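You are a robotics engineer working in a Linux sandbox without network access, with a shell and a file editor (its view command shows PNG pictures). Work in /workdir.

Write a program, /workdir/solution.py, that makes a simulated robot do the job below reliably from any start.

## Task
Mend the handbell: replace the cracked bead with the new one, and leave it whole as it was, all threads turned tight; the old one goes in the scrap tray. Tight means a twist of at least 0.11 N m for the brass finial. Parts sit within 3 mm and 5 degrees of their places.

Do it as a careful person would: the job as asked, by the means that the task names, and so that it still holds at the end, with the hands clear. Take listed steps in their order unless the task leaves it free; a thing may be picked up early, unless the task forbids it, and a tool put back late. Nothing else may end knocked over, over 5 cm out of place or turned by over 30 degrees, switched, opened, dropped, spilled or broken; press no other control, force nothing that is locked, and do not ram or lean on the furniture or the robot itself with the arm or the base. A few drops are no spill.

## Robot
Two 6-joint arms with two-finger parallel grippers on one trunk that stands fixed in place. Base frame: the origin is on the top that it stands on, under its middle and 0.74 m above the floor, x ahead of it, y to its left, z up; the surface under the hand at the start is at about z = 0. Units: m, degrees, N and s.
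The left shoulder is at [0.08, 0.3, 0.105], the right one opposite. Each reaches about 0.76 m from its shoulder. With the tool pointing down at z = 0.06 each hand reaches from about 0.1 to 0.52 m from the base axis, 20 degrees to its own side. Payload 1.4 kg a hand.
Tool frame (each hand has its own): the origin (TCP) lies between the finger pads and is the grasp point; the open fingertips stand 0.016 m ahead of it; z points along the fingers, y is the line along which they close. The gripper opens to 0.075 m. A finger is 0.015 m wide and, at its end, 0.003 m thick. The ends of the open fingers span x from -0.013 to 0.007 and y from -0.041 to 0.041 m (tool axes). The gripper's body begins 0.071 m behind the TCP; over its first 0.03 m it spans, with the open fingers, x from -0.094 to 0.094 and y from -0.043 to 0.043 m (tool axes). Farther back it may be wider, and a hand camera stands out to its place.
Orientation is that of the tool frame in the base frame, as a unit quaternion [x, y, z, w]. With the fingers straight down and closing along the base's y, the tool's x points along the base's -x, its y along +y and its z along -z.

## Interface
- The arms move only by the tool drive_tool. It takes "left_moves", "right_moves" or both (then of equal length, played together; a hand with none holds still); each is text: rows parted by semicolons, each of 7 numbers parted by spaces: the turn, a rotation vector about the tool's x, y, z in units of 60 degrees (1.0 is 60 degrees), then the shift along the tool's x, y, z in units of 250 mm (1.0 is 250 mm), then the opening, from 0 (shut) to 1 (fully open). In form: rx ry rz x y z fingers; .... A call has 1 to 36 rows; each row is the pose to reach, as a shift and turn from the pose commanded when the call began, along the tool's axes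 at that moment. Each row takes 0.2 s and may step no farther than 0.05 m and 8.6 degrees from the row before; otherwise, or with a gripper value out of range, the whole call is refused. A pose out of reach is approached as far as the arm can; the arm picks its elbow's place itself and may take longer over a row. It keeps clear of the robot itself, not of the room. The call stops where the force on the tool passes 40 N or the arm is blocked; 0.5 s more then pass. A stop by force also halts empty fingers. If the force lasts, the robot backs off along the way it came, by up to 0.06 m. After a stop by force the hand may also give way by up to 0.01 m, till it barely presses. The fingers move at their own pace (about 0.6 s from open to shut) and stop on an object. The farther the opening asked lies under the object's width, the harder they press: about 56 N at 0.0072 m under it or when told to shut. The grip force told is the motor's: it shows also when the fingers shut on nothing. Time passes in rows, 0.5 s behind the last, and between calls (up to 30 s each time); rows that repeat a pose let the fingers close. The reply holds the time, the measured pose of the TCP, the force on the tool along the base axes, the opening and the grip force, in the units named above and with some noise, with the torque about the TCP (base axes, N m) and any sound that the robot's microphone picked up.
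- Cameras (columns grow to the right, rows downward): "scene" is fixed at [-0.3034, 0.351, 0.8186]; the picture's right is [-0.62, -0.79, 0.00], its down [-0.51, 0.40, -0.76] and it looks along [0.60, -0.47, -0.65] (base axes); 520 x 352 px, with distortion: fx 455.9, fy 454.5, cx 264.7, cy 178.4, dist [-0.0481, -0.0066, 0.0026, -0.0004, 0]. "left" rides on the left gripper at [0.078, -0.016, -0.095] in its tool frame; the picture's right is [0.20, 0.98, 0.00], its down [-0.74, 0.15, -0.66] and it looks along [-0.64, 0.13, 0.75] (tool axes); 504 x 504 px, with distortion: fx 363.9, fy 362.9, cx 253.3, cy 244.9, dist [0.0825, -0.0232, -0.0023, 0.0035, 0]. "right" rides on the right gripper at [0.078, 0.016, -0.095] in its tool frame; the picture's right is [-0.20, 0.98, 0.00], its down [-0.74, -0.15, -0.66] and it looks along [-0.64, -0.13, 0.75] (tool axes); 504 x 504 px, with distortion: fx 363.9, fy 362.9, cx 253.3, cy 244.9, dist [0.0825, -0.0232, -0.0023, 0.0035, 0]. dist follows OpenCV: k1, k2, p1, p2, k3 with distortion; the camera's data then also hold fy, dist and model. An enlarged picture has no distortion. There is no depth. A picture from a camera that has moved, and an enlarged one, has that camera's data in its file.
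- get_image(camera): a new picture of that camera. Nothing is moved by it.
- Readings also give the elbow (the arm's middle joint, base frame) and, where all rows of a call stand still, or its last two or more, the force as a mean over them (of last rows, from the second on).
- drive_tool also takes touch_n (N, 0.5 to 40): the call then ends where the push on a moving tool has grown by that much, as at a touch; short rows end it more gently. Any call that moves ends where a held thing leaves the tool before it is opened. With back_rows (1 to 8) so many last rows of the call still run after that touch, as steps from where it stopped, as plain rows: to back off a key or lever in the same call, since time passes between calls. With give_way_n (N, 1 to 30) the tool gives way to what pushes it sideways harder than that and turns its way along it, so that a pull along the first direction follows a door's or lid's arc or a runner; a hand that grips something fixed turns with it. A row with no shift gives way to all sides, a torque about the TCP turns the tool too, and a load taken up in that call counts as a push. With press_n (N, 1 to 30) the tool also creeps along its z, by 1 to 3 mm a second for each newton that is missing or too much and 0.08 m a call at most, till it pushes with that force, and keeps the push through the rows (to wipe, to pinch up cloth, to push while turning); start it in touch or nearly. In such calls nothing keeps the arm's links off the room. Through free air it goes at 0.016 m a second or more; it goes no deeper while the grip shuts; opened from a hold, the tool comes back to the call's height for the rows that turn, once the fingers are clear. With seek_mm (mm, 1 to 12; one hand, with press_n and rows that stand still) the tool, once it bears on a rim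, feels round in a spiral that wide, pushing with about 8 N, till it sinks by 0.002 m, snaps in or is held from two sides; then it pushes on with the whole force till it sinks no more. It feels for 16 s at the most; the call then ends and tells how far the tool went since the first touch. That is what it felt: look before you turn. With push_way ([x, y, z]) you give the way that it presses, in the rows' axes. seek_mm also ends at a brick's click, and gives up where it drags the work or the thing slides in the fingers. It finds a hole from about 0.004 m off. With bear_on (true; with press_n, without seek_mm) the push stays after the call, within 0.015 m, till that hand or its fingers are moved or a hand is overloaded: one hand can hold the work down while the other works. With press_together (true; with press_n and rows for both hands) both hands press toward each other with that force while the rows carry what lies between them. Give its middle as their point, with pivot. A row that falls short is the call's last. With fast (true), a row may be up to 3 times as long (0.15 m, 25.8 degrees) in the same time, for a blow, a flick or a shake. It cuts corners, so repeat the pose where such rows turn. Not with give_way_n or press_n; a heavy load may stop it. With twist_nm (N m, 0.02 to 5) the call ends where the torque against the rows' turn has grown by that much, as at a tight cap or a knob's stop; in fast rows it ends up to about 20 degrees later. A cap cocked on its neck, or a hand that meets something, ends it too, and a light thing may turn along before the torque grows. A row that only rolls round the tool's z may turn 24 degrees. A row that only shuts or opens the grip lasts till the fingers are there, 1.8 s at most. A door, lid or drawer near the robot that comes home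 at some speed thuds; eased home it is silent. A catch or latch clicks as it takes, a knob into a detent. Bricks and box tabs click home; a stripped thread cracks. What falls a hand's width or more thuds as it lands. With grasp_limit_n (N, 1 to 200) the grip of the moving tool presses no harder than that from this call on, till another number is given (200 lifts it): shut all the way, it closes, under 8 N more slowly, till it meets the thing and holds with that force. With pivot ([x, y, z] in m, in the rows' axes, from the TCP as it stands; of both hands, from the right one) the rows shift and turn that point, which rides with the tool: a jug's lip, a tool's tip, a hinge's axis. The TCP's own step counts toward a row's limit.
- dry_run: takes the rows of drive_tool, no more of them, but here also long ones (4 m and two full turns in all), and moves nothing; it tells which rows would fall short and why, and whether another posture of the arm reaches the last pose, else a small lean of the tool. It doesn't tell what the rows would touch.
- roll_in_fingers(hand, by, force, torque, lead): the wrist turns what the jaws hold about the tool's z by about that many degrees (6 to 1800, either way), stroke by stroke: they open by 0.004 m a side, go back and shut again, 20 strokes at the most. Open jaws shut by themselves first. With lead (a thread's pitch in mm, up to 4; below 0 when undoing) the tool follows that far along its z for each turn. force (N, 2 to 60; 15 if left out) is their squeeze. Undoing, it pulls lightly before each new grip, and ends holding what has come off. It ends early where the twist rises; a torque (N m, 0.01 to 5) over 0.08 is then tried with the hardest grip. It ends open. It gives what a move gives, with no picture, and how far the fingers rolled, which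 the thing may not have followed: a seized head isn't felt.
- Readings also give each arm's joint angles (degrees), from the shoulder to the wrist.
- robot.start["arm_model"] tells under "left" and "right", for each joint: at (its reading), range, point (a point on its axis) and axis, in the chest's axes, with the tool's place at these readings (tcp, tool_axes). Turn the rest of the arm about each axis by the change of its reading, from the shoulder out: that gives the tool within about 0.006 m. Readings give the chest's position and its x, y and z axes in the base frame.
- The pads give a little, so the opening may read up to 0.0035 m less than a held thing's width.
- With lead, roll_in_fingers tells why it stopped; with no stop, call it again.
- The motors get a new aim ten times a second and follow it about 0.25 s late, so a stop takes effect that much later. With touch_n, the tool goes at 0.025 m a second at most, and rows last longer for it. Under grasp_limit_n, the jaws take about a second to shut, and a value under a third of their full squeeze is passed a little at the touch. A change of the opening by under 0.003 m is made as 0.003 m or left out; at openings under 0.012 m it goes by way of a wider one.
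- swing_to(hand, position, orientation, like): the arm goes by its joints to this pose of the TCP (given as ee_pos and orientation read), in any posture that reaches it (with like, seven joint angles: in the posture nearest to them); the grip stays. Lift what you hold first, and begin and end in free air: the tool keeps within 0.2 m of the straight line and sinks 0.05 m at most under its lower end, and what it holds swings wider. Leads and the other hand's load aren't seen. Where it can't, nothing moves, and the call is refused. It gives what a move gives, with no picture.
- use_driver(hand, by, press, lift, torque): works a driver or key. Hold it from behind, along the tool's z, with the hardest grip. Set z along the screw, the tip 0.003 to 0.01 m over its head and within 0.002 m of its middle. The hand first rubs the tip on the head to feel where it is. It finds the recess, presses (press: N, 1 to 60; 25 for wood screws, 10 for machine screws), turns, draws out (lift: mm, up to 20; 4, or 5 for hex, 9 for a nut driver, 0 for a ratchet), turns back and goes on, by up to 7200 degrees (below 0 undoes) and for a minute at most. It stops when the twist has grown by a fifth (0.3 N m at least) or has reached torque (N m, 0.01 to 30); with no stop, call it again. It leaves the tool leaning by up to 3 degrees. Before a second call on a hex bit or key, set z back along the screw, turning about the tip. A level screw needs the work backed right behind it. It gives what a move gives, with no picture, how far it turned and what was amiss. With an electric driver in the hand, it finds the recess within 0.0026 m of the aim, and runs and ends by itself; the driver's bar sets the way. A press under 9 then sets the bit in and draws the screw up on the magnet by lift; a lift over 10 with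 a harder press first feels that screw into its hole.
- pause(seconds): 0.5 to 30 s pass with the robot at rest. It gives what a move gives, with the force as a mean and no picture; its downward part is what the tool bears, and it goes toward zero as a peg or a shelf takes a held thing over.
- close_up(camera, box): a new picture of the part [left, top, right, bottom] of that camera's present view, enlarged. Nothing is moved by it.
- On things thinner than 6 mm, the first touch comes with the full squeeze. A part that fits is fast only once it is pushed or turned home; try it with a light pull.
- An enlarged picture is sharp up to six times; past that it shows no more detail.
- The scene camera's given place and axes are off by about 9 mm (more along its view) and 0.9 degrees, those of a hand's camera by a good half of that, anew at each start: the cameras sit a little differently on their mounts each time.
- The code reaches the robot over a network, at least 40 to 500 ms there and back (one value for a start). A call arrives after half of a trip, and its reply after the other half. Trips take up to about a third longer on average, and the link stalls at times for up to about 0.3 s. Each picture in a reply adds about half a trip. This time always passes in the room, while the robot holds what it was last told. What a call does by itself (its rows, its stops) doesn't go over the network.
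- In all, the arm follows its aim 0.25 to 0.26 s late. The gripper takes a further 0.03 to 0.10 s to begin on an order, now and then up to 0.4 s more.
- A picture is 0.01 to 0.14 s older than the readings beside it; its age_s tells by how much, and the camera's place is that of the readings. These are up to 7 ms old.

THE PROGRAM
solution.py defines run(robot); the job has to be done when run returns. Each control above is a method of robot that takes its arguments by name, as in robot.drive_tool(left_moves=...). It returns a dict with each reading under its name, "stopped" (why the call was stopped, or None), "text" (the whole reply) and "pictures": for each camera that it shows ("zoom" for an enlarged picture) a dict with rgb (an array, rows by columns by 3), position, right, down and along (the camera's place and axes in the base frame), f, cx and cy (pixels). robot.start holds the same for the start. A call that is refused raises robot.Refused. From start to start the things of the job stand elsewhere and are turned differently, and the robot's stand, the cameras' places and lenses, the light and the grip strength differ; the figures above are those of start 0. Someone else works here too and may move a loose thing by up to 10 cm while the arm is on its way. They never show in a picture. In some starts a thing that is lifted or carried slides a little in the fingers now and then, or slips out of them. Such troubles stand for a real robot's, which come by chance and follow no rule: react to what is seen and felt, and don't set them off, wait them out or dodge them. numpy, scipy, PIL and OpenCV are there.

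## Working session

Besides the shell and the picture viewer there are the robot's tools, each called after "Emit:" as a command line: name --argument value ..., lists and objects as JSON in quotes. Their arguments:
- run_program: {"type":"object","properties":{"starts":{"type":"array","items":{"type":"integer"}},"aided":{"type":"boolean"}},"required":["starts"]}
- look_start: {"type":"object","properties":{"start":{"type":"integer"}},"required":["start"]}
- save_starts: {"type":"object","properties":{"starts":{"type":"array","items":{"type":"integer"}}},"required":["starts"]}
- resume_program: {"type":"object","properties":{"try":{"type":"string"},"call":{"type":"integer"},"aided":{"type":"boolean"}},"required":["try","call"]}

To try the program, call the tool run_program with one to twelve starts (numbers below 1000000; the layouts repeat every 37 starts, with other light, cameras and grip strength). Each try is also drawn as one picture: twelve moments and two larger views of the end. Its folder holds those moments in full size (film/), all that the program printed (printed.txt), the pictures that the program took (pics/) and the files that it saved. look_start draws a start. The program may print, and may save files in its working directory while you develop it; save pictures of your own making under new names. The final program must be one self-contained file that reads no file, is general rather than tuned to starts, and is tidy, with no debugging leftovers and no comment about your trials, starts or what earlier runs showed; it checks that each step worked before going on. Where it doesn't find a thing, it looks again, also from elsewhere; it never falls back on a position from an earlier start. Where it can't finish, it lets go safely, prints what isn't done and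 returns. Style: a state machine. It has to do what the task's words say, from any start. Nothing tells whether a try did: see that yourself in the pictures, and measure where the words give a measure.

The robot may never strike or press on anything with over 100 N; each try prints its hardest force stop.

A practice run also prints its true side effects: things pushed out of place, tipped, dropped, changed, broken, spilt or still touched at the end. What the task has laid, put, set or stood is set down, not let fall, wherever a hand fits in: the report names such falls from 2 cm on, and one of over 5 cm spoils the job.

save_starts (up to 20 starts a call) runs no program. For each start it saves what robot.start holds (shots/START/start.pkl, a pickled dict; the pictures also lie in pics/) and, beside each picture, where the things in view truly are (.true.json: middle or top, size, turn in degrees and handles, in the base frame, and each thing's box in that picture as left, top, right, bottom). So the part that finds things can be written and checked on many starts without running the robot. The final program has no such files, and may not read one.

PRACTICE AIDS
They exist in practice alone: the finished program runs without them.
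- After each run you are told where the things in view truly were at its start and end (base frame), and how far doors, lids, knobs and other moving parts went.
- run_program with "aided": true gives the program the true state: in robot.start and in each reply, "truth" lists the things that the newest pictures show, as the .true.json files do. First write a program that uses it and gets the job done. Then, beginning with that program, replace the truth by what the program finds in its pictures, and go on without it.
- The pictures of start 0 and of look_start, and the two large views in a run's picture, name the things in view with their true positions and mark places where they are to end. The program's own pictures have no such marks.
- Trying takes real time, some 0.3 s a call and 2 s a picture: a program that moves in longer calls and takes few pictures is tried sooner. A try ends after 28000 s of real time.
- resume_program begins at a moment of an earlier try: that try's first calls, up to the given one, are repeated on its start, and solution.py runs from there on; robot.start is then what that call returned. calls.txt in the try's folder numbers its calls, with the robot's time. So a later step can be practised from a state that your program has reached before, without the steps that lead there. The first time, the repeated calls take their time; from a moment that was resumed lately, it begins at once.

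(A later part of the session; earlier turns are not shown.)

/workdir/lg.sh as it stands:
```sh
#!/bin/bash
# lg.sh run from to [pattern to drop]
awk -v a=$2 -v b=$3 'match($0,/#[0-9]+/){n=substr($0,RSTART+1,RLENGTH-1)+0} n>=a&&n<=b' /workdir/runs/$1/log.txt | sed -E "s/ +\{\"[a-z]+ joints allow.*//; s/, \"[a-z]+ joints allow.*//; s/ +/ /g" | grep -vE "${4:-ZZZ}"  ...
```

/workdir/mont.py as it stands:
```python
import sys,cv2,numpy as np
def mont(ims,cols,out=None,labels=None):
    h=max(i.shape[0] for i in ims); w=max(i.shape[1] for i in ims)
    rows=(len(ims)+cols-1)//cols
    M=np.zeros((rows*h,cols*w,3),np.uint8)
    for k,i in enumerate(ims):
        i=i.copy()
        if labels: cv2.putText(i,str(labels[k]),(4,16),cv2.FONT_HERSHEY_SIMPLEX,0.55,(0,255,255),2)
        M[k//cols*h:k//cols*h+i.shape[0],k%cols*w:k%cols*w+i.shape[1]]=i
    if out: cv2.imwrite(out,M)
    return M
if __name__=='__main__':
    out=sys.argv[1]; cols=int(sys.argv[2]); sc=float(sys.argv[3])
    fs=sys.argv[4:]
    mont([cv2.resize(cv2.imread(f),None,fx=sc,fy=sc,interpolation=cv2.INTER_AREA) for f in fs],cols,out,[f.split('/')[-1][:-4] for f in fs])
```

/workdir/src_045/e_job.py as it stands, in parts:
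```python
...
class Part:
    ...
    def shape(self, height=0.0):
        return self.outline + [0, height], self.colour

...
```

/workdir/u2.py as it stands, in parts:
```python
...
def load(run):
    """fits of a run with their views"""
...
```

Emit:
run_program --starts '[24,30,9,5,14,19,2,7]' --aided true

```text
start 24: the program ran to its end; ended at 942 s after 620 calls; force stops 0; side effects: none; picture: runs/045_start24/film.png
truly, at the start (base frame, m): brass bell middle [0.143, -0.11, 0.077], turned -113.0 degrees; silver fluted bead middle [0.143, -0.11, 0.091], turned -113.0 degrees; green barrel bead middle [0.143, -0.11, 0.108], turned -113.0 degrees; orange faceted bead middle [0.143, -0.11, 0.128], turned -113.0 degrees; silver fluted bead middle [0.143, -0.11, 0.141], turned -113.0 degrees; brass finial middle [0.143, -0.11, 0.158], turned -113.0 degrees; cracked bead middle [0.143, -0.11, 0.074], turned -113.0 degrees; scrap top [0.34, 0.06, 0.004], turned -90.0 degrees; teal stone middle [0.37, 0.295, 0.009], turned -90.0 degrees; blue stone middle [0.37, 0.355, 0.008], turned -90.0 degrees; white stone middle [0.305, 0.295, 0.007], turned -90.0 degrees; leaflet middle [0.515, -0.201, 0.133], turned -85.0 degrees; red stone middle [0.305, 0.355, 0.009], turned -90.0 degrees; red stone middle [0.24, 0.295, 0.009], turned -90.0 degrees; scrap tray middle [0.34, 0.06, 0.012], turned -90.0 degrees; leaflet middle [0.594, 0.54, 0.133], turned -90.0 degrees
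truly, at the end (base frame, m): brass bell middle [0.142, -0.116, 0.077], turned -125.0 degrees; new bead middle [0.141, -0.116, 0.074], turned -62.0 degrees; silver fluted bead middle [0.141, -0.116, 0.091], turned -72.0 degrees; green barrel bead middle [0.141, -0.116, 0.108], turned -126.0 degrees; orange faceted bead middle [0.141, -0.116, 0.128], turned -129.0 degrees; silver fluted bead middle [0.141, -0.116, 0.141], turned -130.0 degrees; brass finial middle [0.142, -0.116, 0.158], turned -83.0 degrees; cracked bead middle [0.345, 0.058, 0.016], turned -130.0 degrees; scrap top [0.34, 0.06, 0.004], turned -90.0 degrees; red stone middle [0.305, 0.355, 0.009], turned -90.0 degrees; blue stone middle [0.37, 0.355, 0.008], turned -90.0 degrees; white stone middle [0.305, 0.295, 0.007], turned -90.0 degrees; teal stone middle [0.37, 0.295, 0.009], turned -90.0 degrees; red stone middle [0.24, 0.295, 0.009], turned -90.0 degrees; leaflet middle [0.594, 0.54, 0.133], turned -90.0 degrees; leaflet middle [0.515, -0.201, 0.133], turned -85.0 degrees
#315 take_off: the bell is not where it was
tight 0.13 [0.19, 0.23, 0.25, 0.29, 0.32, 0.35, 0.3, 0.34] grip 56.1
rise 0.12 troubles 1
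The bell is mended.
calls 620 t 942 cpu 32 last inspect

start 30: the program ran to its end; ended at 1077 s after 596 calls; force stops 0; side effects: none; picture: runs/045_start30/film.png
truly, at the start (base frame, m): brass bell middle [0.117, -0.06, 0.077], turned -41.0 degrees; new bead middle [0.184, -0.243, 0.012], turned -101.0 degrees; silver fluted bead middle [0.117, -0.06, 0.091], turned -41.0 degrees; green barrel bead middle [0.117, -0.06, 0.108], turned -41.0 degrees; orange faceted bead middle [0.117, -0.06, 0.128], turned -41.0 degrees; silver fluted bead middle [0.117, -0.06, 0.141], turned -41.0 degrees; brass finial middle [0.117, -0.06, 0.158], turned -41.0 degrees; cracked bead middle [0.117, -0.06, 0.074], turned -41.0 degrees; scrap top [0.34, 0.01, 0.004], turned -90.0 degrees; leaflet middle [0.511, -0.285, 0.133], turned -99.0 degrees; blue stone middle [0.37, 0.305, 0.008], turned -90.0 degrees; teal stone middle [0.37, 0.245, 0.009], turned -90.0 degrees; red stone middle [0.305, 0.305, 0.009], turned -90.0 degrees; white stone middle [0.305, 0.245, 0.007], turned -90.0 degrees; red stone middle [0.24, 0.245, 0.009], turned -90.0 degrees; gilt collar middle [0.333, 0.49, 0.019], turned -90.0 degrees
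truly, at the end (base frame, m): brass bell middle [0.118, -0.06, 0.077], turned -47.0 degrees; new bead middle [0.118, -0.061, 0.074], turned -22.0 degrees; silver fluted bead middle [0.118, -0.061, 0.091], turned -49.0 degrees; green barrel bead middle [0.118, -0.06, 0.108], turned -51.0 degrees; orange faceted bead middle [0.118, -0.06, 0.128], turned -51.0 degrees; silver fluted bead middle [0.118, -0.06, 0.141], turned -50.0 degrees; brass finial middle [0.118, -0.06, 0.158], turned 3.0 degrees; gilt collar middle [0.333, 0.49, 0.019], turned -90.0 degrees; red stone middle [0.305, 0.305, 0.009], turned -90.0 degrees; blue stone middle [0.37, 0.305, 0.008], turned -90.0 degrees; leaflet middle [0.511, -0.285, 0.133], turned -99.0 degrees; white stone middle [0.305, 0.245, 0.007], turned -90.0 degrees; teal stone middle [0.37, 0.245, 0.009], turned -90.0 degrees; red stone middle [0.24, 0.245, 0.009], turned -90.0 degrees; leaflet middle [0.594, 0.49, 0.133], turned -90.0 degrees; pink bead stock jar middle [0.63, -0.61, 0.054], turned -81.0 degrees
tight 0.09 [0.1, 0.2, 0.2, 0.21, 0.27, 0.26, 0.32, 0.35] grip 58.2
rise 0.14 troubles 0
The bell is mended.
calls 596 t 1077 cpu 34 last inspect

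start 9: the program ran to its end; ended at 842 s after 630 calls; force stops 0; side effects: none; picture: runs/045_start9/film.png
truly, at the start (base frame, m): brass bell middle [0.176, -0.064, 0.077], turned -72.0 degrees; new bead middle [0.256, -0.214, 0.012], turned -74.0 degrees; silver fluted bead middle [0.176, -0.064, 0.091], turned -72.0 degrees; green barrel bead middle [0.176, -0.064, 0.108], turned -72.0 degrees; orange faceted bead middle [0.176, -0.064, 0.128], turned -72.0 degrees; silver fluted bead middle [0.176, -0.064, 0.141], turned -72.0 degrees; brass finial middle [0.176, -0.064, 0.158], turned -72.0 degrees; cracked bead middle [0.176, -0.064, 0.074], turned -72.0 degrees; blue stone middle [0.42, 0.305, 0.008], turned -90.0 degrees; red stone middle [0.355, 0.305, 0.009], turned -90.0 degrees; teal stone middle [0.42, 0.245, 0.009], turned -90.0 degrees; white stone middle [0.355, 0.245, 0.007], turned -90.0 degrees; white stone middle [0.29, 0.305, 0.007], turned -90.0 degrees; red stone middle [0.29, 0.245, 0.009], turned -90.0 degrees; leaflet middle [0.598, -0.253, 0.133], turned -106.0 degrees; gilt collar middle [0.383, 0.49, 0.019], turned -90.0 degrees
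truly, at the end (base frame, m): brass bell middle [0.177, -0.063, 0.077], turned -77.0 degrees; new bead middle [0.177, -0.063, 0.074], turned -23.0 degrees; silver fluted bead middle [0.177, -0.063, 0.091], turned -103.0 degrees; green barrel bead middle [0.177, -0.063, 0.108], turned -78.0 degrees; orange faceted bead middle [0.177, -0.063, 0.128], turned -79.0 degrees; silver fluted bead middle [0.177, -0.063, 0.141], turned -81.0 degrees; brass finial middle [0.177, -0.063, 0.158], turned 3.0 degrees; gilt collar middle [0.383, 0.49, 0.019], turned -90.0 degrees; white stone middle [0.29, 0.305, 0.007], turned -90.0 degrees; red stone middle [0.355, 0.305, 0.009], turned -90.0 degrees; blue stone middle [0.42, 0.305, 0.008], turned -90.0 degrees; red stone middle [0.29, 0.245, 0.009], turned -90.0 degrees; white stone middle [0.355, 0.245, 0.007], turned -90.0 degrees; teal stone middle [0.42, 0.245, 0.009], turned -90.0 degrees; leaflet middle [0.644, 0.49, 0.133], turned -90.0 degrees; leaflet middle [0.598, -0.253, 0.133], turned -106.0 degrees
#345 fetch: the new bead is not where it was
tight 0.06 [0.27, 0.25, 0.28, 0.31] grip 59.9
rise 0.11 troubles 1
The bell is mended.
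calls 630 t 842 cpu 30 last inspect

start 5: the program ran to its end; ended at 846 s after 585 calls; force stops 0; side effects: none; picture: runs/045_start5/film.png
truly, at the start (base frame, m): brass bell middle [0.193, -0.095, 0.077], turned -168.0 degrees; new bead middle [0.121, -0.145, 0.012], turned -129.0 degrees; green barrel bead middle [0.193, -0.095, 0.108], turned -168.0 degrees; orange faceted bead middle [0.193, -0.095, 0.128], turned -168.0 degrees; brass finial middle [0.193, -0.095, 0.158], turned -168.0 degrees; cracked bead middle [0.193, -0.095, 0.074], turned -168.0 degrees; scrap top [0.29, 0.06, 0.004], turned -90.0 degrees; teal stone middle [0.32, 0.295, 0.009], turned -90.0 degrees; blue stone middle [0.32, 0.355, 0.008], turned -90.0 degrees; leaflet middle [0.516, -0.185, 0.133], turned -94.0 degrees; white stone middle [0.255, 0.295, 0.007], turned -90.0 degrees; red stone middle [0.255, 0.355, 0.009], turned -90.0 degrees; red stone middle [0.19, 0.295, 0.009], turned -90.0 degrees; white stone middle [0.19, 0.355, 0.007], turned -90.0 degrees; leaflet middle [0.544, 0.54, 0.133], turned -90.0 degrees; scrap tray middle [0.29, 0.06, 0.012], turned -90.0 degrees
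truly, at the end (base frame, m): brass bell middle [0.192, -0.094, 0.077], turned -170.0 degrees; new bead middle [0.192, -0.094, 0.074], turned -114.0 degrees; green barrel bead middle [0.192, -0.094, 0.108], turned -171.0 degrees; orange faceted bead middle [0.192, -0.094, 0.128], turned -168.0 degrees; silver fluted bead middle [0.192, -0.094, 0.141], turned -166.0 degrees; brass finial middle [0.192, -0.094, 0.158], turned -95.0 degrees; cracked bead middle [0.308, 0.07, 0.017], turned 102.0 degrees; scrap top [0.29, 0.06, 0.004], turned -90.0 degrees; blue stone middle [0.32, 0.355, 0.008], turned -90.0 degrees; gilt collar middle [0.283, 0.54, 0.019], turned -90.0 degrees; red stone middle [0.255, 0.355, 0.009], turned -90.0 degrees; teal stone middle [0.32, 0.295, 0.009], turned -90.0 degrees; white stone middle [0.19, 0.355, 0.007], turned -90.0 degrees; white stone middle [0.255, 0.295, 0.007], turned -90.0 degrees; leaflet middle [0.544, 0.54, 0.133], turned -90.0 degrees; red stone middle [0.19, 0.295, 0.009], turned -90.0 degrees
#47 calibrate: the right arm finds no free way
tight 0.08 [0.19, 0.22, 0.25, 0.27, 0.32, 0.34] grip 59.6
rise 0.16 troubles 1
The bell is mended.
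calls 585 t 846 cpu 25 last inspect

start 14: the program ran to its end; ended at 1113 s after 660 calls; force stops 0; side effects: none; picture: runs/045_start14/film.png
truly, at the start (base frame, m): brass bell middle [0.284, -0.028, 0.077], turned -44.0 degrees; new bead middle [0.293, -0.217, 0.012], turned -65.0 degrees; silver fluted bead middle [0.284, -0.028, 0.091], turned -44.0 degrees; green barrel bead middle [0.284, -0.028, 0.108], turned -44.0 degrees; orange faceted bead middle [0.284, -0.028, 0.128], turned -44.0 degrees; silver fluted bead middle [0.284, -0.028, 0.141], turned -44.0 degrees; brass finial middle [0.284, -0.028, 0.158], turned -44.0 degrees; cracked bead middle [0.284, -0.028, 0.074], turned -44.0 degrees; scrap top [0.141, -0.042, 0.004], turned -35.0 degrees; leaflet middle [0.485, -0.145, 0.133], turned -86.0 degrees; leaflet middle [0.494, 0.59, 0.133], turned -90.0 degrees; scrap tray middle [0.141, -0.042, 0.012], turned -35.0 degrees; pink bead stock jar middle [0.53, -0.51, 0.054], turned -81.0 degrees
truly, at the end (base frame, m): green barrel bead middle [0.274, -0.036, 0.108], turned -51.0 degrees; orange faceted bead middle [0.274, -0.036, 0.128], turned -50.0 degrees; silver fluted bead middle [0.274, -0.036, 0.141], turned -52.0 degrees; brass finial middle [0.275, -0.036, 0.158], turned -64.0 degrees; cracked bead middle [0.144, -0.032, 0.016], turned -20.0 degrees; scrap top [0.141, -0.042, 0.004], turned -35.0 degrees; leaflet middle [0.494, 0.59, 0.133], turned -90.0 degrees; pink bead stock jar middle [0.53, -0.51, 0.054], turned -81.0 degrees; leaflet middle [0.485, -0.145, 0.133], turned -86.0 degrees
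tight 0.09 [0.22, 0.3, 0.33] grip 57.0
rise 0.20 troubles 0
The bell is mended.
calls 660 t 1112 cpu 29 last inspect

start 19: the program ran to its end; ended at 30 s after 28 calls; force stops 5, the hardest at 45 N; side effects: none; picture: runs/045_start19/film.png
truly, at the start (base frame, m): brass bell middle [0.251, -0.084, 0.077], turned -123.0 degrees; new bead middle [0.195, -0.042, 0.012], turned -84.0 degrees; green barrel bead middle [0.251, -0.084, 0.108], turned -123.0 degrees; orange faceted bead middle [0.251, -0.084, 0.128], turned -123.0 degrees; brass finial middle [0.251, -0.084, 0.158], turned -123.0 degrees; cracked bead middle [0.251, -0.084, 0.074], turned -123.0 degrees; teal stone middle [0.37, 0.495, 0.009], turned -90.0 degrees; pink bead stock jar middle [0.63, -0.36, 0.054], turned -81.0 degrees; white stone middle [0.305, 0.495, 0.007], turned -90.0 degrees; red stone middle [0.24, 0.495, 0.009], turned -90.0 degrees; blue stone middle [0.37, 0.555, 0.008], turned -90.0 degrees; leaflet middle [0.526, 0.034, 0.133], turned -94.0 degrees; scrap tray middle [0.34, 0.037, 0.012], turned -6.0 degrees; red stone middle [0.305, 0.555, 0.009], turned -90.0 degrees; white stone middle [0.24, 0.555, 0.007], turned -90.0 degrees
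truly, at the end (base frame, m): brass bell middle [0.251, -0.084, 0.077], turned -123.0 degrees; new bead middle [0.195, -0.042, 0.012], turned -84.0 degrees; green barrel bead middle [0.251, -0.084, 0.108], turned -123.0 degrees; orange faceted bead middle [0.251, -0.084, 0.128], turned -123.0 degrees; brass finial middle [0.251, -0.084, 0.158], turned -123.0 degrees; cracked bead middle [0.251, -0.084, 0.074], turned -123.0 degrees; scrap top [0.34, 0.037, 0.004], turned -6.0 degrees; white stone middle [0.305, 0.495, 0.007], turned -90.0 degrees; teal stone middle [0.37, 0.495, 0.009], turned -90.0 degrees; red stone middle [0.24, 0.495, 0.009], turned -90.0 degrees; red stone middle [0.305, 0.555, 0.009], turned -90.0 degrees; blue stone middle [0.37, 0.555, 0.008], turned -90.0 degrees; white stone middle [0.24, 0.555, 0.007], turned -90.0 degrees; pink bead stock jar middle [0.63, -0.36, 0.054], turned -81.0 degrees; gilt collar middle [0.333, 0.74, 0.019], turned -90.0 degrees; leaflet middle [0.594, 0.74, 0.133], turned -90.0 degrees
#6 retract: the right arm fell short
#8 find_bell: the right arm was stopped (stopped in row 4 (right hand): the force on the tool passed its
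#10 find_bell: the right arm fell short
#12 find_bell: the right arm was stopped (stopped in row 5 (right hand): the force on the tool passed its
#14 find_bell: the right arm fell short
#16 find_bell: the right arm was stopped (stopped in row 5 (right hand): the force on the tool passed its
#18 find_bell: the right arm fell short
#20 find_bell: the right arm was stopped (stopped in row 4 (right hand): the force on the tool passed its
#22 find_bell: the right arm fell short
#24 find_bell: the right arm was stopped (stopped in row 5 (right hand): the force on the tool passed its
#26 find_bell: the right arm fell short
Giving up: the right arm fell short.
Not done: the new bead is not on the rod; the finial is not tight; the cracked bead is not in the tray.
calls 28 t 30 cpu 1 last recover

start 2: the program ran to its end; ended at 20 s after 25 calls; force stops 0; side effects: none; picture: runs/045_start2/film.png
truly, at the start (base frame, m): brass bell middle [0.168, -0.027, 0.077], turned 4.0 degrees; new bead middle [0.26, -0.129, 0.012], turned -34.0 degrees; silver fluted bead middle [0.168, -0.027, 0.091], turned 4.0 degrees; green barrel bead middle [0.168, -0.027, 0.108], turned 4.0 degrees; orange faceted bead middle [0.168, -0.027, 0.128], turned 4.0 degrees; silver fluted bead middle [0.168, -0.027, 0.141], turned 4.0 degrees; brass finial middle [0.168, -0.027, 0.158], turned 4.0 degrees; cracked bead middle [0.168, -0.027, 0.074], turned 4.0 degrees; scrap top [0.127, 0.141, 0.004], turned -45.0 degrees; leaflet middle [0.447, 0.126, 0.133], turned -54.0 degrees; scrap tray middle [0.127, 0.141, 0.012], turned -45.0 degrees; pink bead stock jar middle [0.771, -0.092, 0.054], turned -36.0 degrees
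truly, at the end (base frame, m): brass bell middle [0.168, -0.027, 0.077], turned 4.0 degrees; new bead middle [0.26, -0.129, 0.012], turned -34.0 degrees; silver fluted bead middle [0.168, -0.027, 0.091], turned 4.0 degrees; green barrel bead middle [0.168, -0.027, 0.108], turned 4.0 degrees; orange faceted bead middle [0.168, -0.027, 0.128], turned 4.0 degrees; silver fluted bead middle [0.168, -0.027, 0.141], turned 4.0 degrees; brass finial middle [0.168, -0.027, 0.158], turned 4.0 degrees; cracked bead middle [0.168, -0.027, 0.074], turned 4.0 degrees; scrap top [0.127, 0.141, 0.004], turned -45.0 degrees; scrap tray middle [0.127, 0.141, 0.012], turned -45.0 degrees; leaflet middle [0.447, 0.126, 0.133], turned -54.0 degrees; pink bead stock jar middle [0.771, -0.092, 0.054], turned -36.0 degrees
#3 retract: the left arm was stopped (stopped in row 6 (left hand): the arm was blocked; the commanded
#5 find_bell: the left arm was stopped (stopped in row 3 (left hand): the arm was blocked; the commanded
#7 find_bell: the left arm was stopped (stopped in row 6 (left hand): the arm was blocked; the commanded
#9 find_bell: the left arm was stopped (stopped in row 3 (left hand): the arm was blocked (forearm on so
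#11 find_bell: the left arm was stopped (stopped in row 3 (left hand): the arm was blocked (forearm on so
#13 find_bell: the left arm was stopped (stopped in row 6 (left hand): the arm was blocked (forearm on so
#15 find_bell: the left arm was stopped (stopped in row 3 (left hand): the arm was blocked (forearm on so
#17 find_bell: the left arm was stopped (stopped in row 6 (left hand): the arm was blocked (forearm on so
#19 find_bell: the left arm was stopped (stopped in row 3 (left hand): the arm was blocked; the commanded
#21 find_bell: the left arm was stopped (stopped in row 6 (left hand): the arm was blocked (forearm on so
#23 find_bell: the left arm was stopped (stopped in row 3 (left hand): the arm was blocked (forearm on so
Giving up: the left arm was stopped (stopped in row 3 (left hand): the arm was blocked (forearm on something outside); the commanded pose is now the measured one).
Not done: the new bead is not on the rod; the finial is not tight; the cracked bead is not in the tray.
calls 25 t 20 cpu 1 last recover

start 7: the program ran to its end; ended at 895 s after 593 calls; force stops 0; side effects: none; picture: runs/045_start7/film.png
truly, at the start (base frame, m): brass bell middle [0.131, -0.046, 0.077], turned -145.0 degrees; new bead middle [0.097, -0.176, 0.012], turned -117.0 degrees; silver fluted bead middle [0.131, -0.046, 0.091], turned -145.0 degrees; green barrel bead middle [0.131, -0.046, 0.108], turned -145.0 degrees; orange faceted bead middle [0.131, -0.046, 0.128], turned -145.0 degrees; silver fluted bead middle [0.131, -0.046, 0.141], turned -145.0 degrees; brass finial middle [0.131, -0.046, 0.158], turned -145.0 degrees; cracked bead middle [0.131, -0.046, 0.074], turned -145.0 degrees; scrap top [0.304, -0.12, 0.004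], turned -176.0 degrees; leaflet middle [0.491, -0.126, 0.133], turned -90.0 degrees; teal stone middle [0.27, 0.295, 0.009], turned -90.0 degrees; scrap tray middle [0.304, -0.12, 0.012], turned -176.0 degrees; leaflet middle [0.494, 0.54, 0.133], turned -90.0 degrees; pink bead stock jar middle [0.53, -0.56, 0.054], turned -81.0 degrees
truly, at the end (base frame, m): brass bell middle [0.127, -0.053, 0.077], turned -146.0 degrees; new bead middle [0.127, -0.054, 0.074], turned -85.0 degrees; silver fluted bead middle [0.127, -0.053, 0.091], turned -146.0 degrees; green barrel bead middle [0.127, -0.053, 0.108], turned -146.0 degrees; orange faceted bead middle [0.126, -0.053, 0.128], turned -148.0 degrees; silver fluted bead middle [0.127, -0.053, 0.141], turned -149.0 degrees; brass finial middle [0.127, -0.053, 0.158], turned -82.0 degrees; cracked bead middle [0.305, -0.118, 0.016], turned 177.0 degrees; scrap top [0.304, -0.12, 0.004], turned -176.0 degrees; leaflet middle [0.494, 0.54, 0.133], turned -90.0 degrees; teal stone middle [0.27, 0.295, 0.009], turned -90.0 degrees; white stone middle [0.205, 0.295, 0.007], turned -90.0 degrees; pink bead stock jar middle [0.53, -0.56, 0.054], turned -81.0 degrees; scrap tray middle [0.304, -0.12, 0.012], turned -176.0 degrees; leaflet middle [0.491, -0.126, 0.133], turned -90.0 degrees
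tight 0.09 [0.09, 0.2, 0.2, 0.29, 0.29] grip 59.3
rise 0.21 troubles 0
The bell is mended.
calls 593 t 895 cpu 26 last inspect
```

```bash
cd /workdir && W=230 ./lg.sh 045_start19 0 9; W=230 ./lg.sh 045_start2 0 6; ls runs/045_start19/film; python mont.py v/m.png 3 1 runs/045_start19/pics/000_scene.png runs/045_start19/pics/000_right.png runs/045_start19/film/$(ls runs/045_start19/film | sed -n 6p) runs/045_start2/pics/000_scene.png runs/045_start2/pics/000_left.png runs/045_start2/film/$(ls runs/045_start2/film | sed -n 6p)
```

```text
== #0 retract t=0 held=None stack=6
 #1 drive l 7 p[397.6 297.1 236.4] w74.9 F[ 2. -0.2 0.1] Tz0.05 
 #3 drive l 9 p[314.8 446.9 224.2] w74.9 F[4.1 1.4 2.8] Tz0.08 
 #4 drive r 7 p[ 397.7 -297.2 235.4] w74.9 F[-0.1 -1. -2.9] Tz-0.02 
 #6 drive r 9 p[ 325.8 -421. 232.8] w73.0 F[ 4.4 25.4 12.8] Tz0.86 
!! trouble the right arm fell short
== #6 recover t=10 held=None stack=6
== #6 find_bell t=10 held=None stack=6
 #8 drive r 4 p[ 326.3 -416.4 233.8] w74.5 F[-0.8 9.2 6.4] Tz0.06 stopped in row 4 (right hand): the force on the tool passed its limit at 44 N (the readings are from after the stop); the commanded pose is now the measured one {'s
!! trouble the right arm was stopped (stopped in row 4 (right hand): the force on the tool passed its limit at 44 N (the readings are from after the stop); the commanded pose is now the measured one)
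== #8 recover t=11 held=None stack=6
== #8 find_bell t=11 held=None stack=6
== #0 retract t=0 held=None stack=6
 #1 drive l 4 p[307.7 295.7 234.4] w75.0 F[-2.7 -0.5 -4.8] Tz-0.01 
 #3 drive l 8 p[291.1 352.3 234.4] w75.0 F[-3.7 -2.2 4.3] Tz0.07 stopped in row 6 (left hand): the arm was blocked; the commanded pose is now the measured one {'the left forearm leant on something, up to 33 N': '', 'stops so far':
!! trouble the left arm was stopped (stopped in row 6 (left hand): the arm was blocked; the commanded pose is now the measured one)
== #3 recover t=3 held=None stack=6
== #3 find_bell t=3 held=None stack=6
 #5 drive l 6 p[284.4 353.5 235.7] w75.0 F[-1.9 -7. 3.1] Tz0.05 stopped in row 3 (left hand): the arm was blocked; the commanded pose is now the measured one {'the left forearm leant on something, up to 40 N': '', 'hardest press o
!! trouble the left arm was stopped (stopped in row 3 (left hand): the arm was blocked; the commanded pose is now the measured one)
== #5 recover t=5 held=None stack=6
== #5 find_bell t=5 held=None stack=6
00_0s.png
01_7s.png
02_7s.png
03_13s.png
04_13s.png
05_19s.png
06_19s.png
07_24s.png
08_24s.png
09_30s.png
10_30s.png
11_30s.png
```

View /workdir/v/m.png

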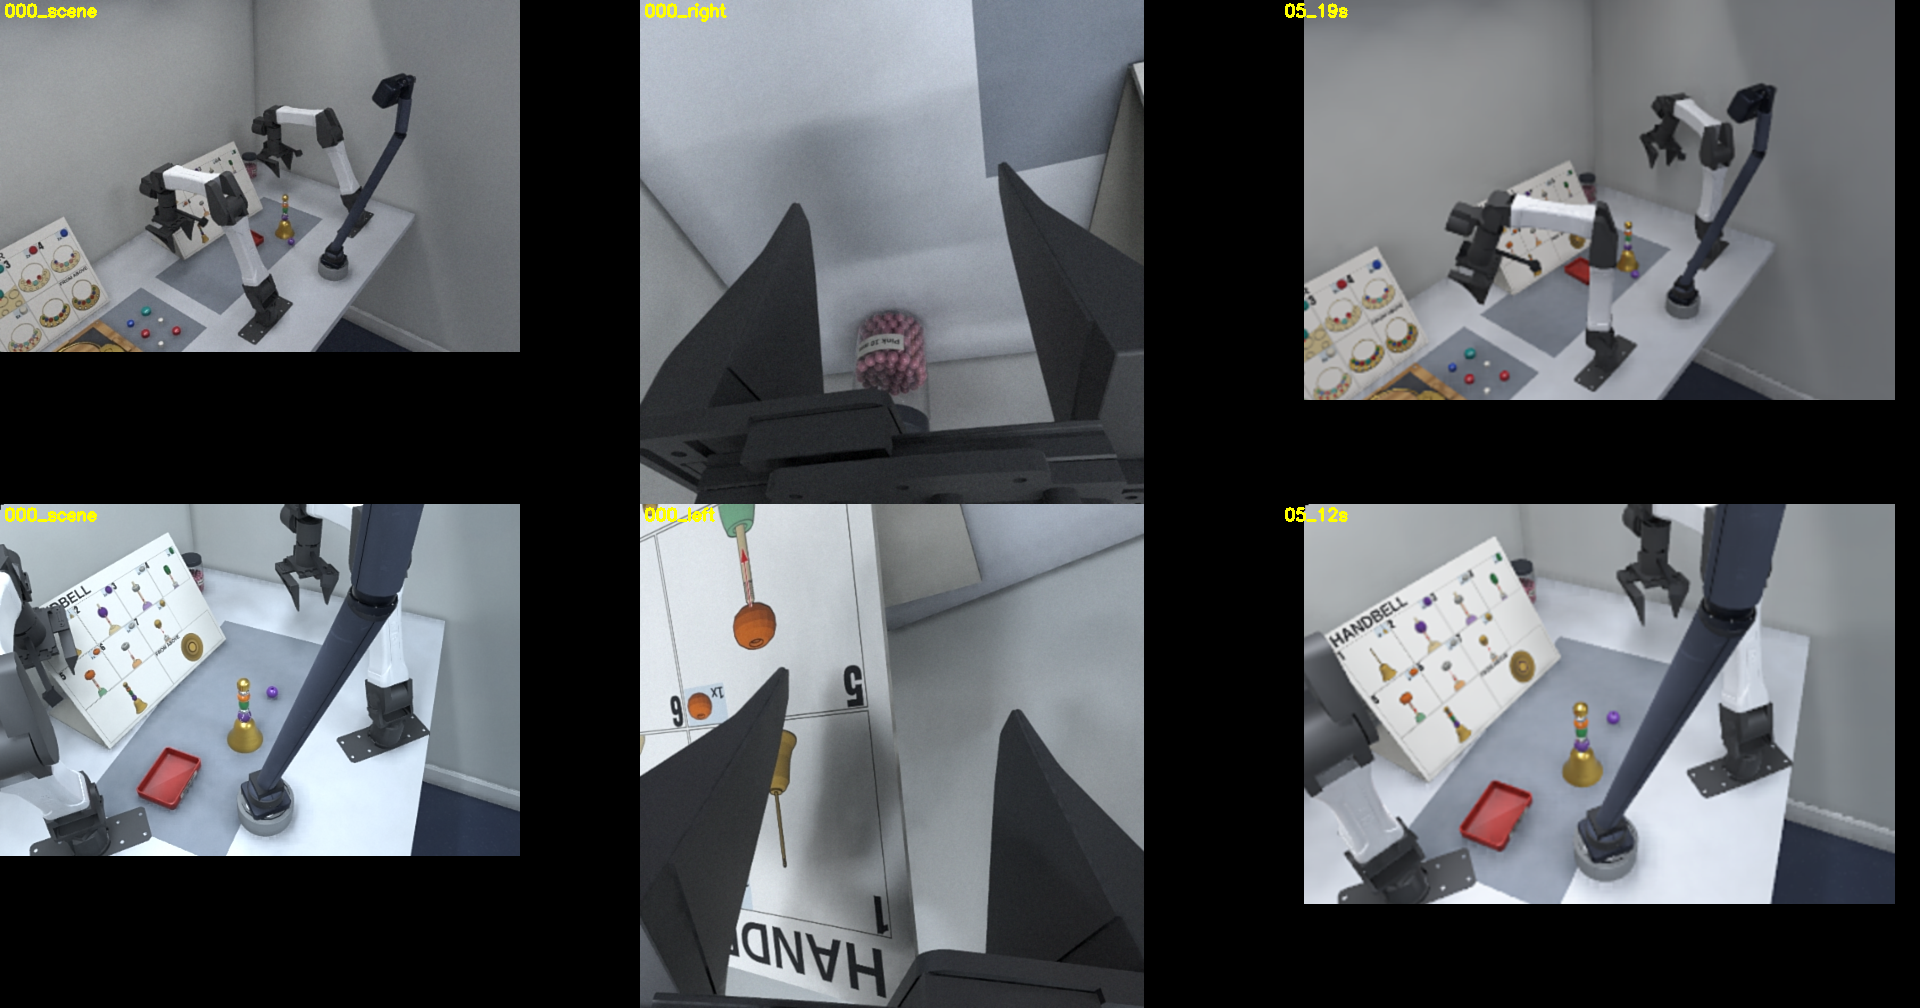

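```bash
cd /workdir && cat > u24.py <<'E'
import pickle,json,glob,numpy as np
np.set_printoptions(precision=2,suppress=True)
for s in range(37):
    st=pickle.load(open(f'shots/{s}/start.pkl','rb')); T={}
    for f in glob.glob(f'shots/{s}/**/*.true.json',recursive=True):
        d=json.load(open(f)); d=d if isinstance(d,list) else d.get('things',d)
        for t in d: T.setdefault(t['name'],[]).append(t)
    g=lambda n: np.array(T[n][0].get('centre',T[n][0].get('top')))[:2] if n in T else None
    jar=T.get('pink bead stock jar'); rot=jar[0]['yaw']+81 if jar else None
    lf={(round(t['centre'][0],2),round(t['centre'][1],2),t['yaw']) for t in T.get('leaflet',[])}
    print(s,'L',np.array(st['left_ee_pos']),'R',np.array(st['right_ee_pos']),'rot',rot,'jar',g('pink bead stock jar'),'bell',g('brass bell'),'bead',g('new bead'),'tray',g('scrap') if 'scrap' in T else g('scrap tray'),sorted(lf,key=lambda x:abs(x[1]))[:1])
E
python u24.py | sed -E 's/ +/ /g; s/\[ /[/g; s/0\././g'
```

```text
0 L [.4 .3 .13] R [.4 -.3 .13] rot None jar None bell [.24 -.08] bead [.24 -.17] tray [.39 .11] [(.51, -.22, -81.0)]
1 L [.4 .3 .12] R [.4 -.3 .13] rot .0 jar [.63 -.41] bell [.26 -.14] bead [.21 -.17] tray [.36 .05] [(.55, -.03, -9.0)]
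2 L [.31 .3 .18] R [.4 -.3 .13] rot 45.0 jar [.77 -.09] bell [.17 -.03] bead [.26 -.13] tray [.13 .14] [(.45, .13, -54.0)]
3 L [.4 .3 .13] R [.4 -.3 .13] rot .0 jar [.63 -.46] bell [.34 -.1 ] bead [.31 -.19] tray [.28 .04] [(.6, .05, -91.0)]
4 L [.4 .3 .13] R [.4 -.3 .13] rot None jar None bell [.32 -.36] bead [.24 -.37] tray [.31 -.17] [(.52, -.24, -82.0)]
5 L [.4 .3 .12] R [.4 -.3 .13] rot None jar None bell [.19 -.1 ] bead [.12 -.14] tray [.29 .06] [(.52, -.18, -94.0)]
6 L [.4 .3 .12] R [.31 -.3 .13] rot .0 jar [.53 -.46] bell [.24 -.1 ] bead [.22 -.22] tray [.24 .16] [(.45, -.11, -8.0)]
7 L [.4 .3 .13] R [.39 -.22 .13] rot .0 jar [.53 -.56] bell [.13 -.05] bead [.1 -.18] tray [.3 -.12] [(.49, -.13, -9.0)]
8 L [.4 .3 .12] R [.4 -.3 .13] rot None jar None bell [.17 -.07] bead [.24 -.09] tray [.34 .11] [(.55, -.17, -94.0)]
9 L [.4 .3 .12] R [.4 -.3 .13] rot None jar None bell [.18 -.06] bead [.26 -.21] tray None [(.6, -.25, -106.0)]
10 L [.4 .3 .13] R [.4 -.3 .13] rot None jar None bell [.29 -.1 ] bead [.29 -.15] tray [.37 .05] []
11 L [.4 .3 .13] R [.4 -.3 .13] rot .0 jar [.58 -.46] bell [.31 -.1 ] bead [.31 -.21] tray [.23 .04] [(.52, -.03, -87.0)]
12 L [.4 .3 .12] R [.31 -.3 .13] rot None jar None bell [.27 -.19] bead [.24 -.37] tray [.29 .01] [(.43, -.31, -9.0)]
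13 L [.4 .3 .13] R [.4 -.3 .13] rot None jar None bell [.36 -.21] bead [.41 -.28] tray [.21 -.08] [(.55, -.14, -89.0)]
14 L [.4 .3 .12] R [.39 -.22 .13] rot .0 jar [.53 -.51] bell [.28 -.03] bead [.29 -.22] tray [.14 -.04] [(.48, -.14, -86.0)]
15 L [.4 .3 .12] R [.4 -.3 .13] rot None jar None bell [.31 -.1 ] bead [.3 -.19] tray [.33 .09] []
16 L [.4 .3 .13] R [.4 -.3 .13] rot .0 jar [.68 -.41] bell [.31 -.08] bead [.25 -.17] tray [.37 .1 ] [(.57, .11, -87.0)]
17 L [.4 .3 .13] R [.4 -.3 .13] rot .0 jar [.63 -.46] bell [.31 -.08] bead [.35 -.14] tray [.28 .04] [(.54, .06, -78.0)]
18 L [.4 .3 .12] R [.4 -.3 .13] rot None jar None bell [.2 -.04] bead [.31 -.19] tray [.34 .06] [(.57, -.12, -81.0)]
19 L [.4 .3 .13] R [.4 -.3 .13] rot .0 jar [.63 -.36] bell [.25 -.08] bead [.2 -.04] tray [.34 .04] [(.53, .03, -94.0)]
20 L [.4 .3 .13] R [.31 -.3 .13] rot .0 jar [.53 -.46] bell [.24 .01] bead [.21 -.21] tray [.12 -.09] [(.45, -.06, -98.0)]
21 L [.4 .3 .12] R [.4 -.3 .13] rot .0 jar [.58 -.41] bell [.14 -.09] bead [.23 -.13] tray [.36 .01] [(.55, -.06, -9.0)]
22 L [.4 .3 .13] R [.4 -.3 .13] rot .0 jar [.63 -.51] bell [.12 -.08] bead [.22 -.12] tray [.38 -.07] [(.59, -.04, -89.0)]
23 L [.4 .3 .12] R [.4 -.3 .13] rot .0 jar [.63 -.51] bell [.33 -.2 ] bead [.33 -.27] tray [.35 -.03] [(.58, -.16, -91.0)]
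24 L [.4 .3 .12] R [.4 -.3 .13] rot None jar None bell [.14 -.11] bead None tray [.34 .06] [(.52, -.2, -85.0)]
25 L [.4 .3 .11] R [.4 -.3 .13] rot None jar None bell [.19 .01] bead [.29 -.11] tray [.43 .08] []
26 L [.4 .3 .13] R [.31 -.3 .13] rot .0 jar [.53 -.56] bell [.15 -.12] bead [.25 -.25] tray [.24 .06] [(.45, -.12, -101.0)]
27 L [.4 .3 .13] R [.31 -.3 .13] rot None jar None bell [.1 -.13] bead [.13 -.21] tray [.29 .06] [(.45, -.19, -89.0)]
28 L [.4 .3 .12] R [.4 -.3 .13] rot None jar None bell [.19 -.02] bead [.3 -.22] tray [.39 .11] [(.6, -.12, -76.0)]
29 L [.4 .3 .13] R [.4 -.3 .13] rot .0 jar [.58 -.46] bell [.23 -.12] bead [.28 -.2 ] tray [.33 .02] [(.53, .0, -85.0)]
30 L [.4 .3 .13] R [.4 -.3 .13] rot None jar None bell [.12 -.06] bead [.18 -.24] tray [.34 .01] [(.51, -.28, -99.0)]
31 L [.4 .3 .13] R [.31 -.3 .13] rot .0 jar [.53 -.41] bell [.27 .19] bead [.24 -.03] tray [.14 .04] [(.48, -.05, -96.0)]
32 L [.4 .3 .12] R [.4 -.3 .13] rot .0 jar [.53 -.41] bell [.28 .06] bead [.27 -.09] tray [.24 .21] [(.46, .01, -89.0)]
33 L [.4 .3 .13] R [.4 -.3 .13] rot .0 jar [.68 -.51] bell [.14 -.1 ] bead [.22 -.2 ] tray [.33 -.02] [(.62, -.14, -83.0)]
34 L [.4 .3 .13] R [.4 -.3 .13] rot .0 jar [.68 -.46] bell [.31 -.15] bead [.4 -.17] tray [.42 .01] [(.62, -.15, -84.0)]
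35 L [.4 .3 .13] R [.4 -.3 .13] rot None jar None bell [.32 -.32] bead [.4 -.32] tray [.4 -.12] [(.61, -.05, -91.0)]
36 L [.4 .3 .13] R [.4 -.3 .13] rot None jar None bell [.28 -.1 ] bead [.14 -.23] tray [.34 .06] [(.55, -.05, -84.0)]
```

```bash
cd /workdir && python - <<'E'
import cv2
a=cv2.imread('runs/045_start2/film.png'); print(a.shape); h=a.shape[0]; cv2.imwrite('v/a.png',a[int(h*0.58):])
E
python mont.py v/m.png 6 0.6 $(for s in 1 3 4 6 7 12 13 14 16 20 21 25 31 32 35 36 23 26; do ls shots/$s/pics/*scene.png; done)
```

```text
(1000, 1280, 3)
```

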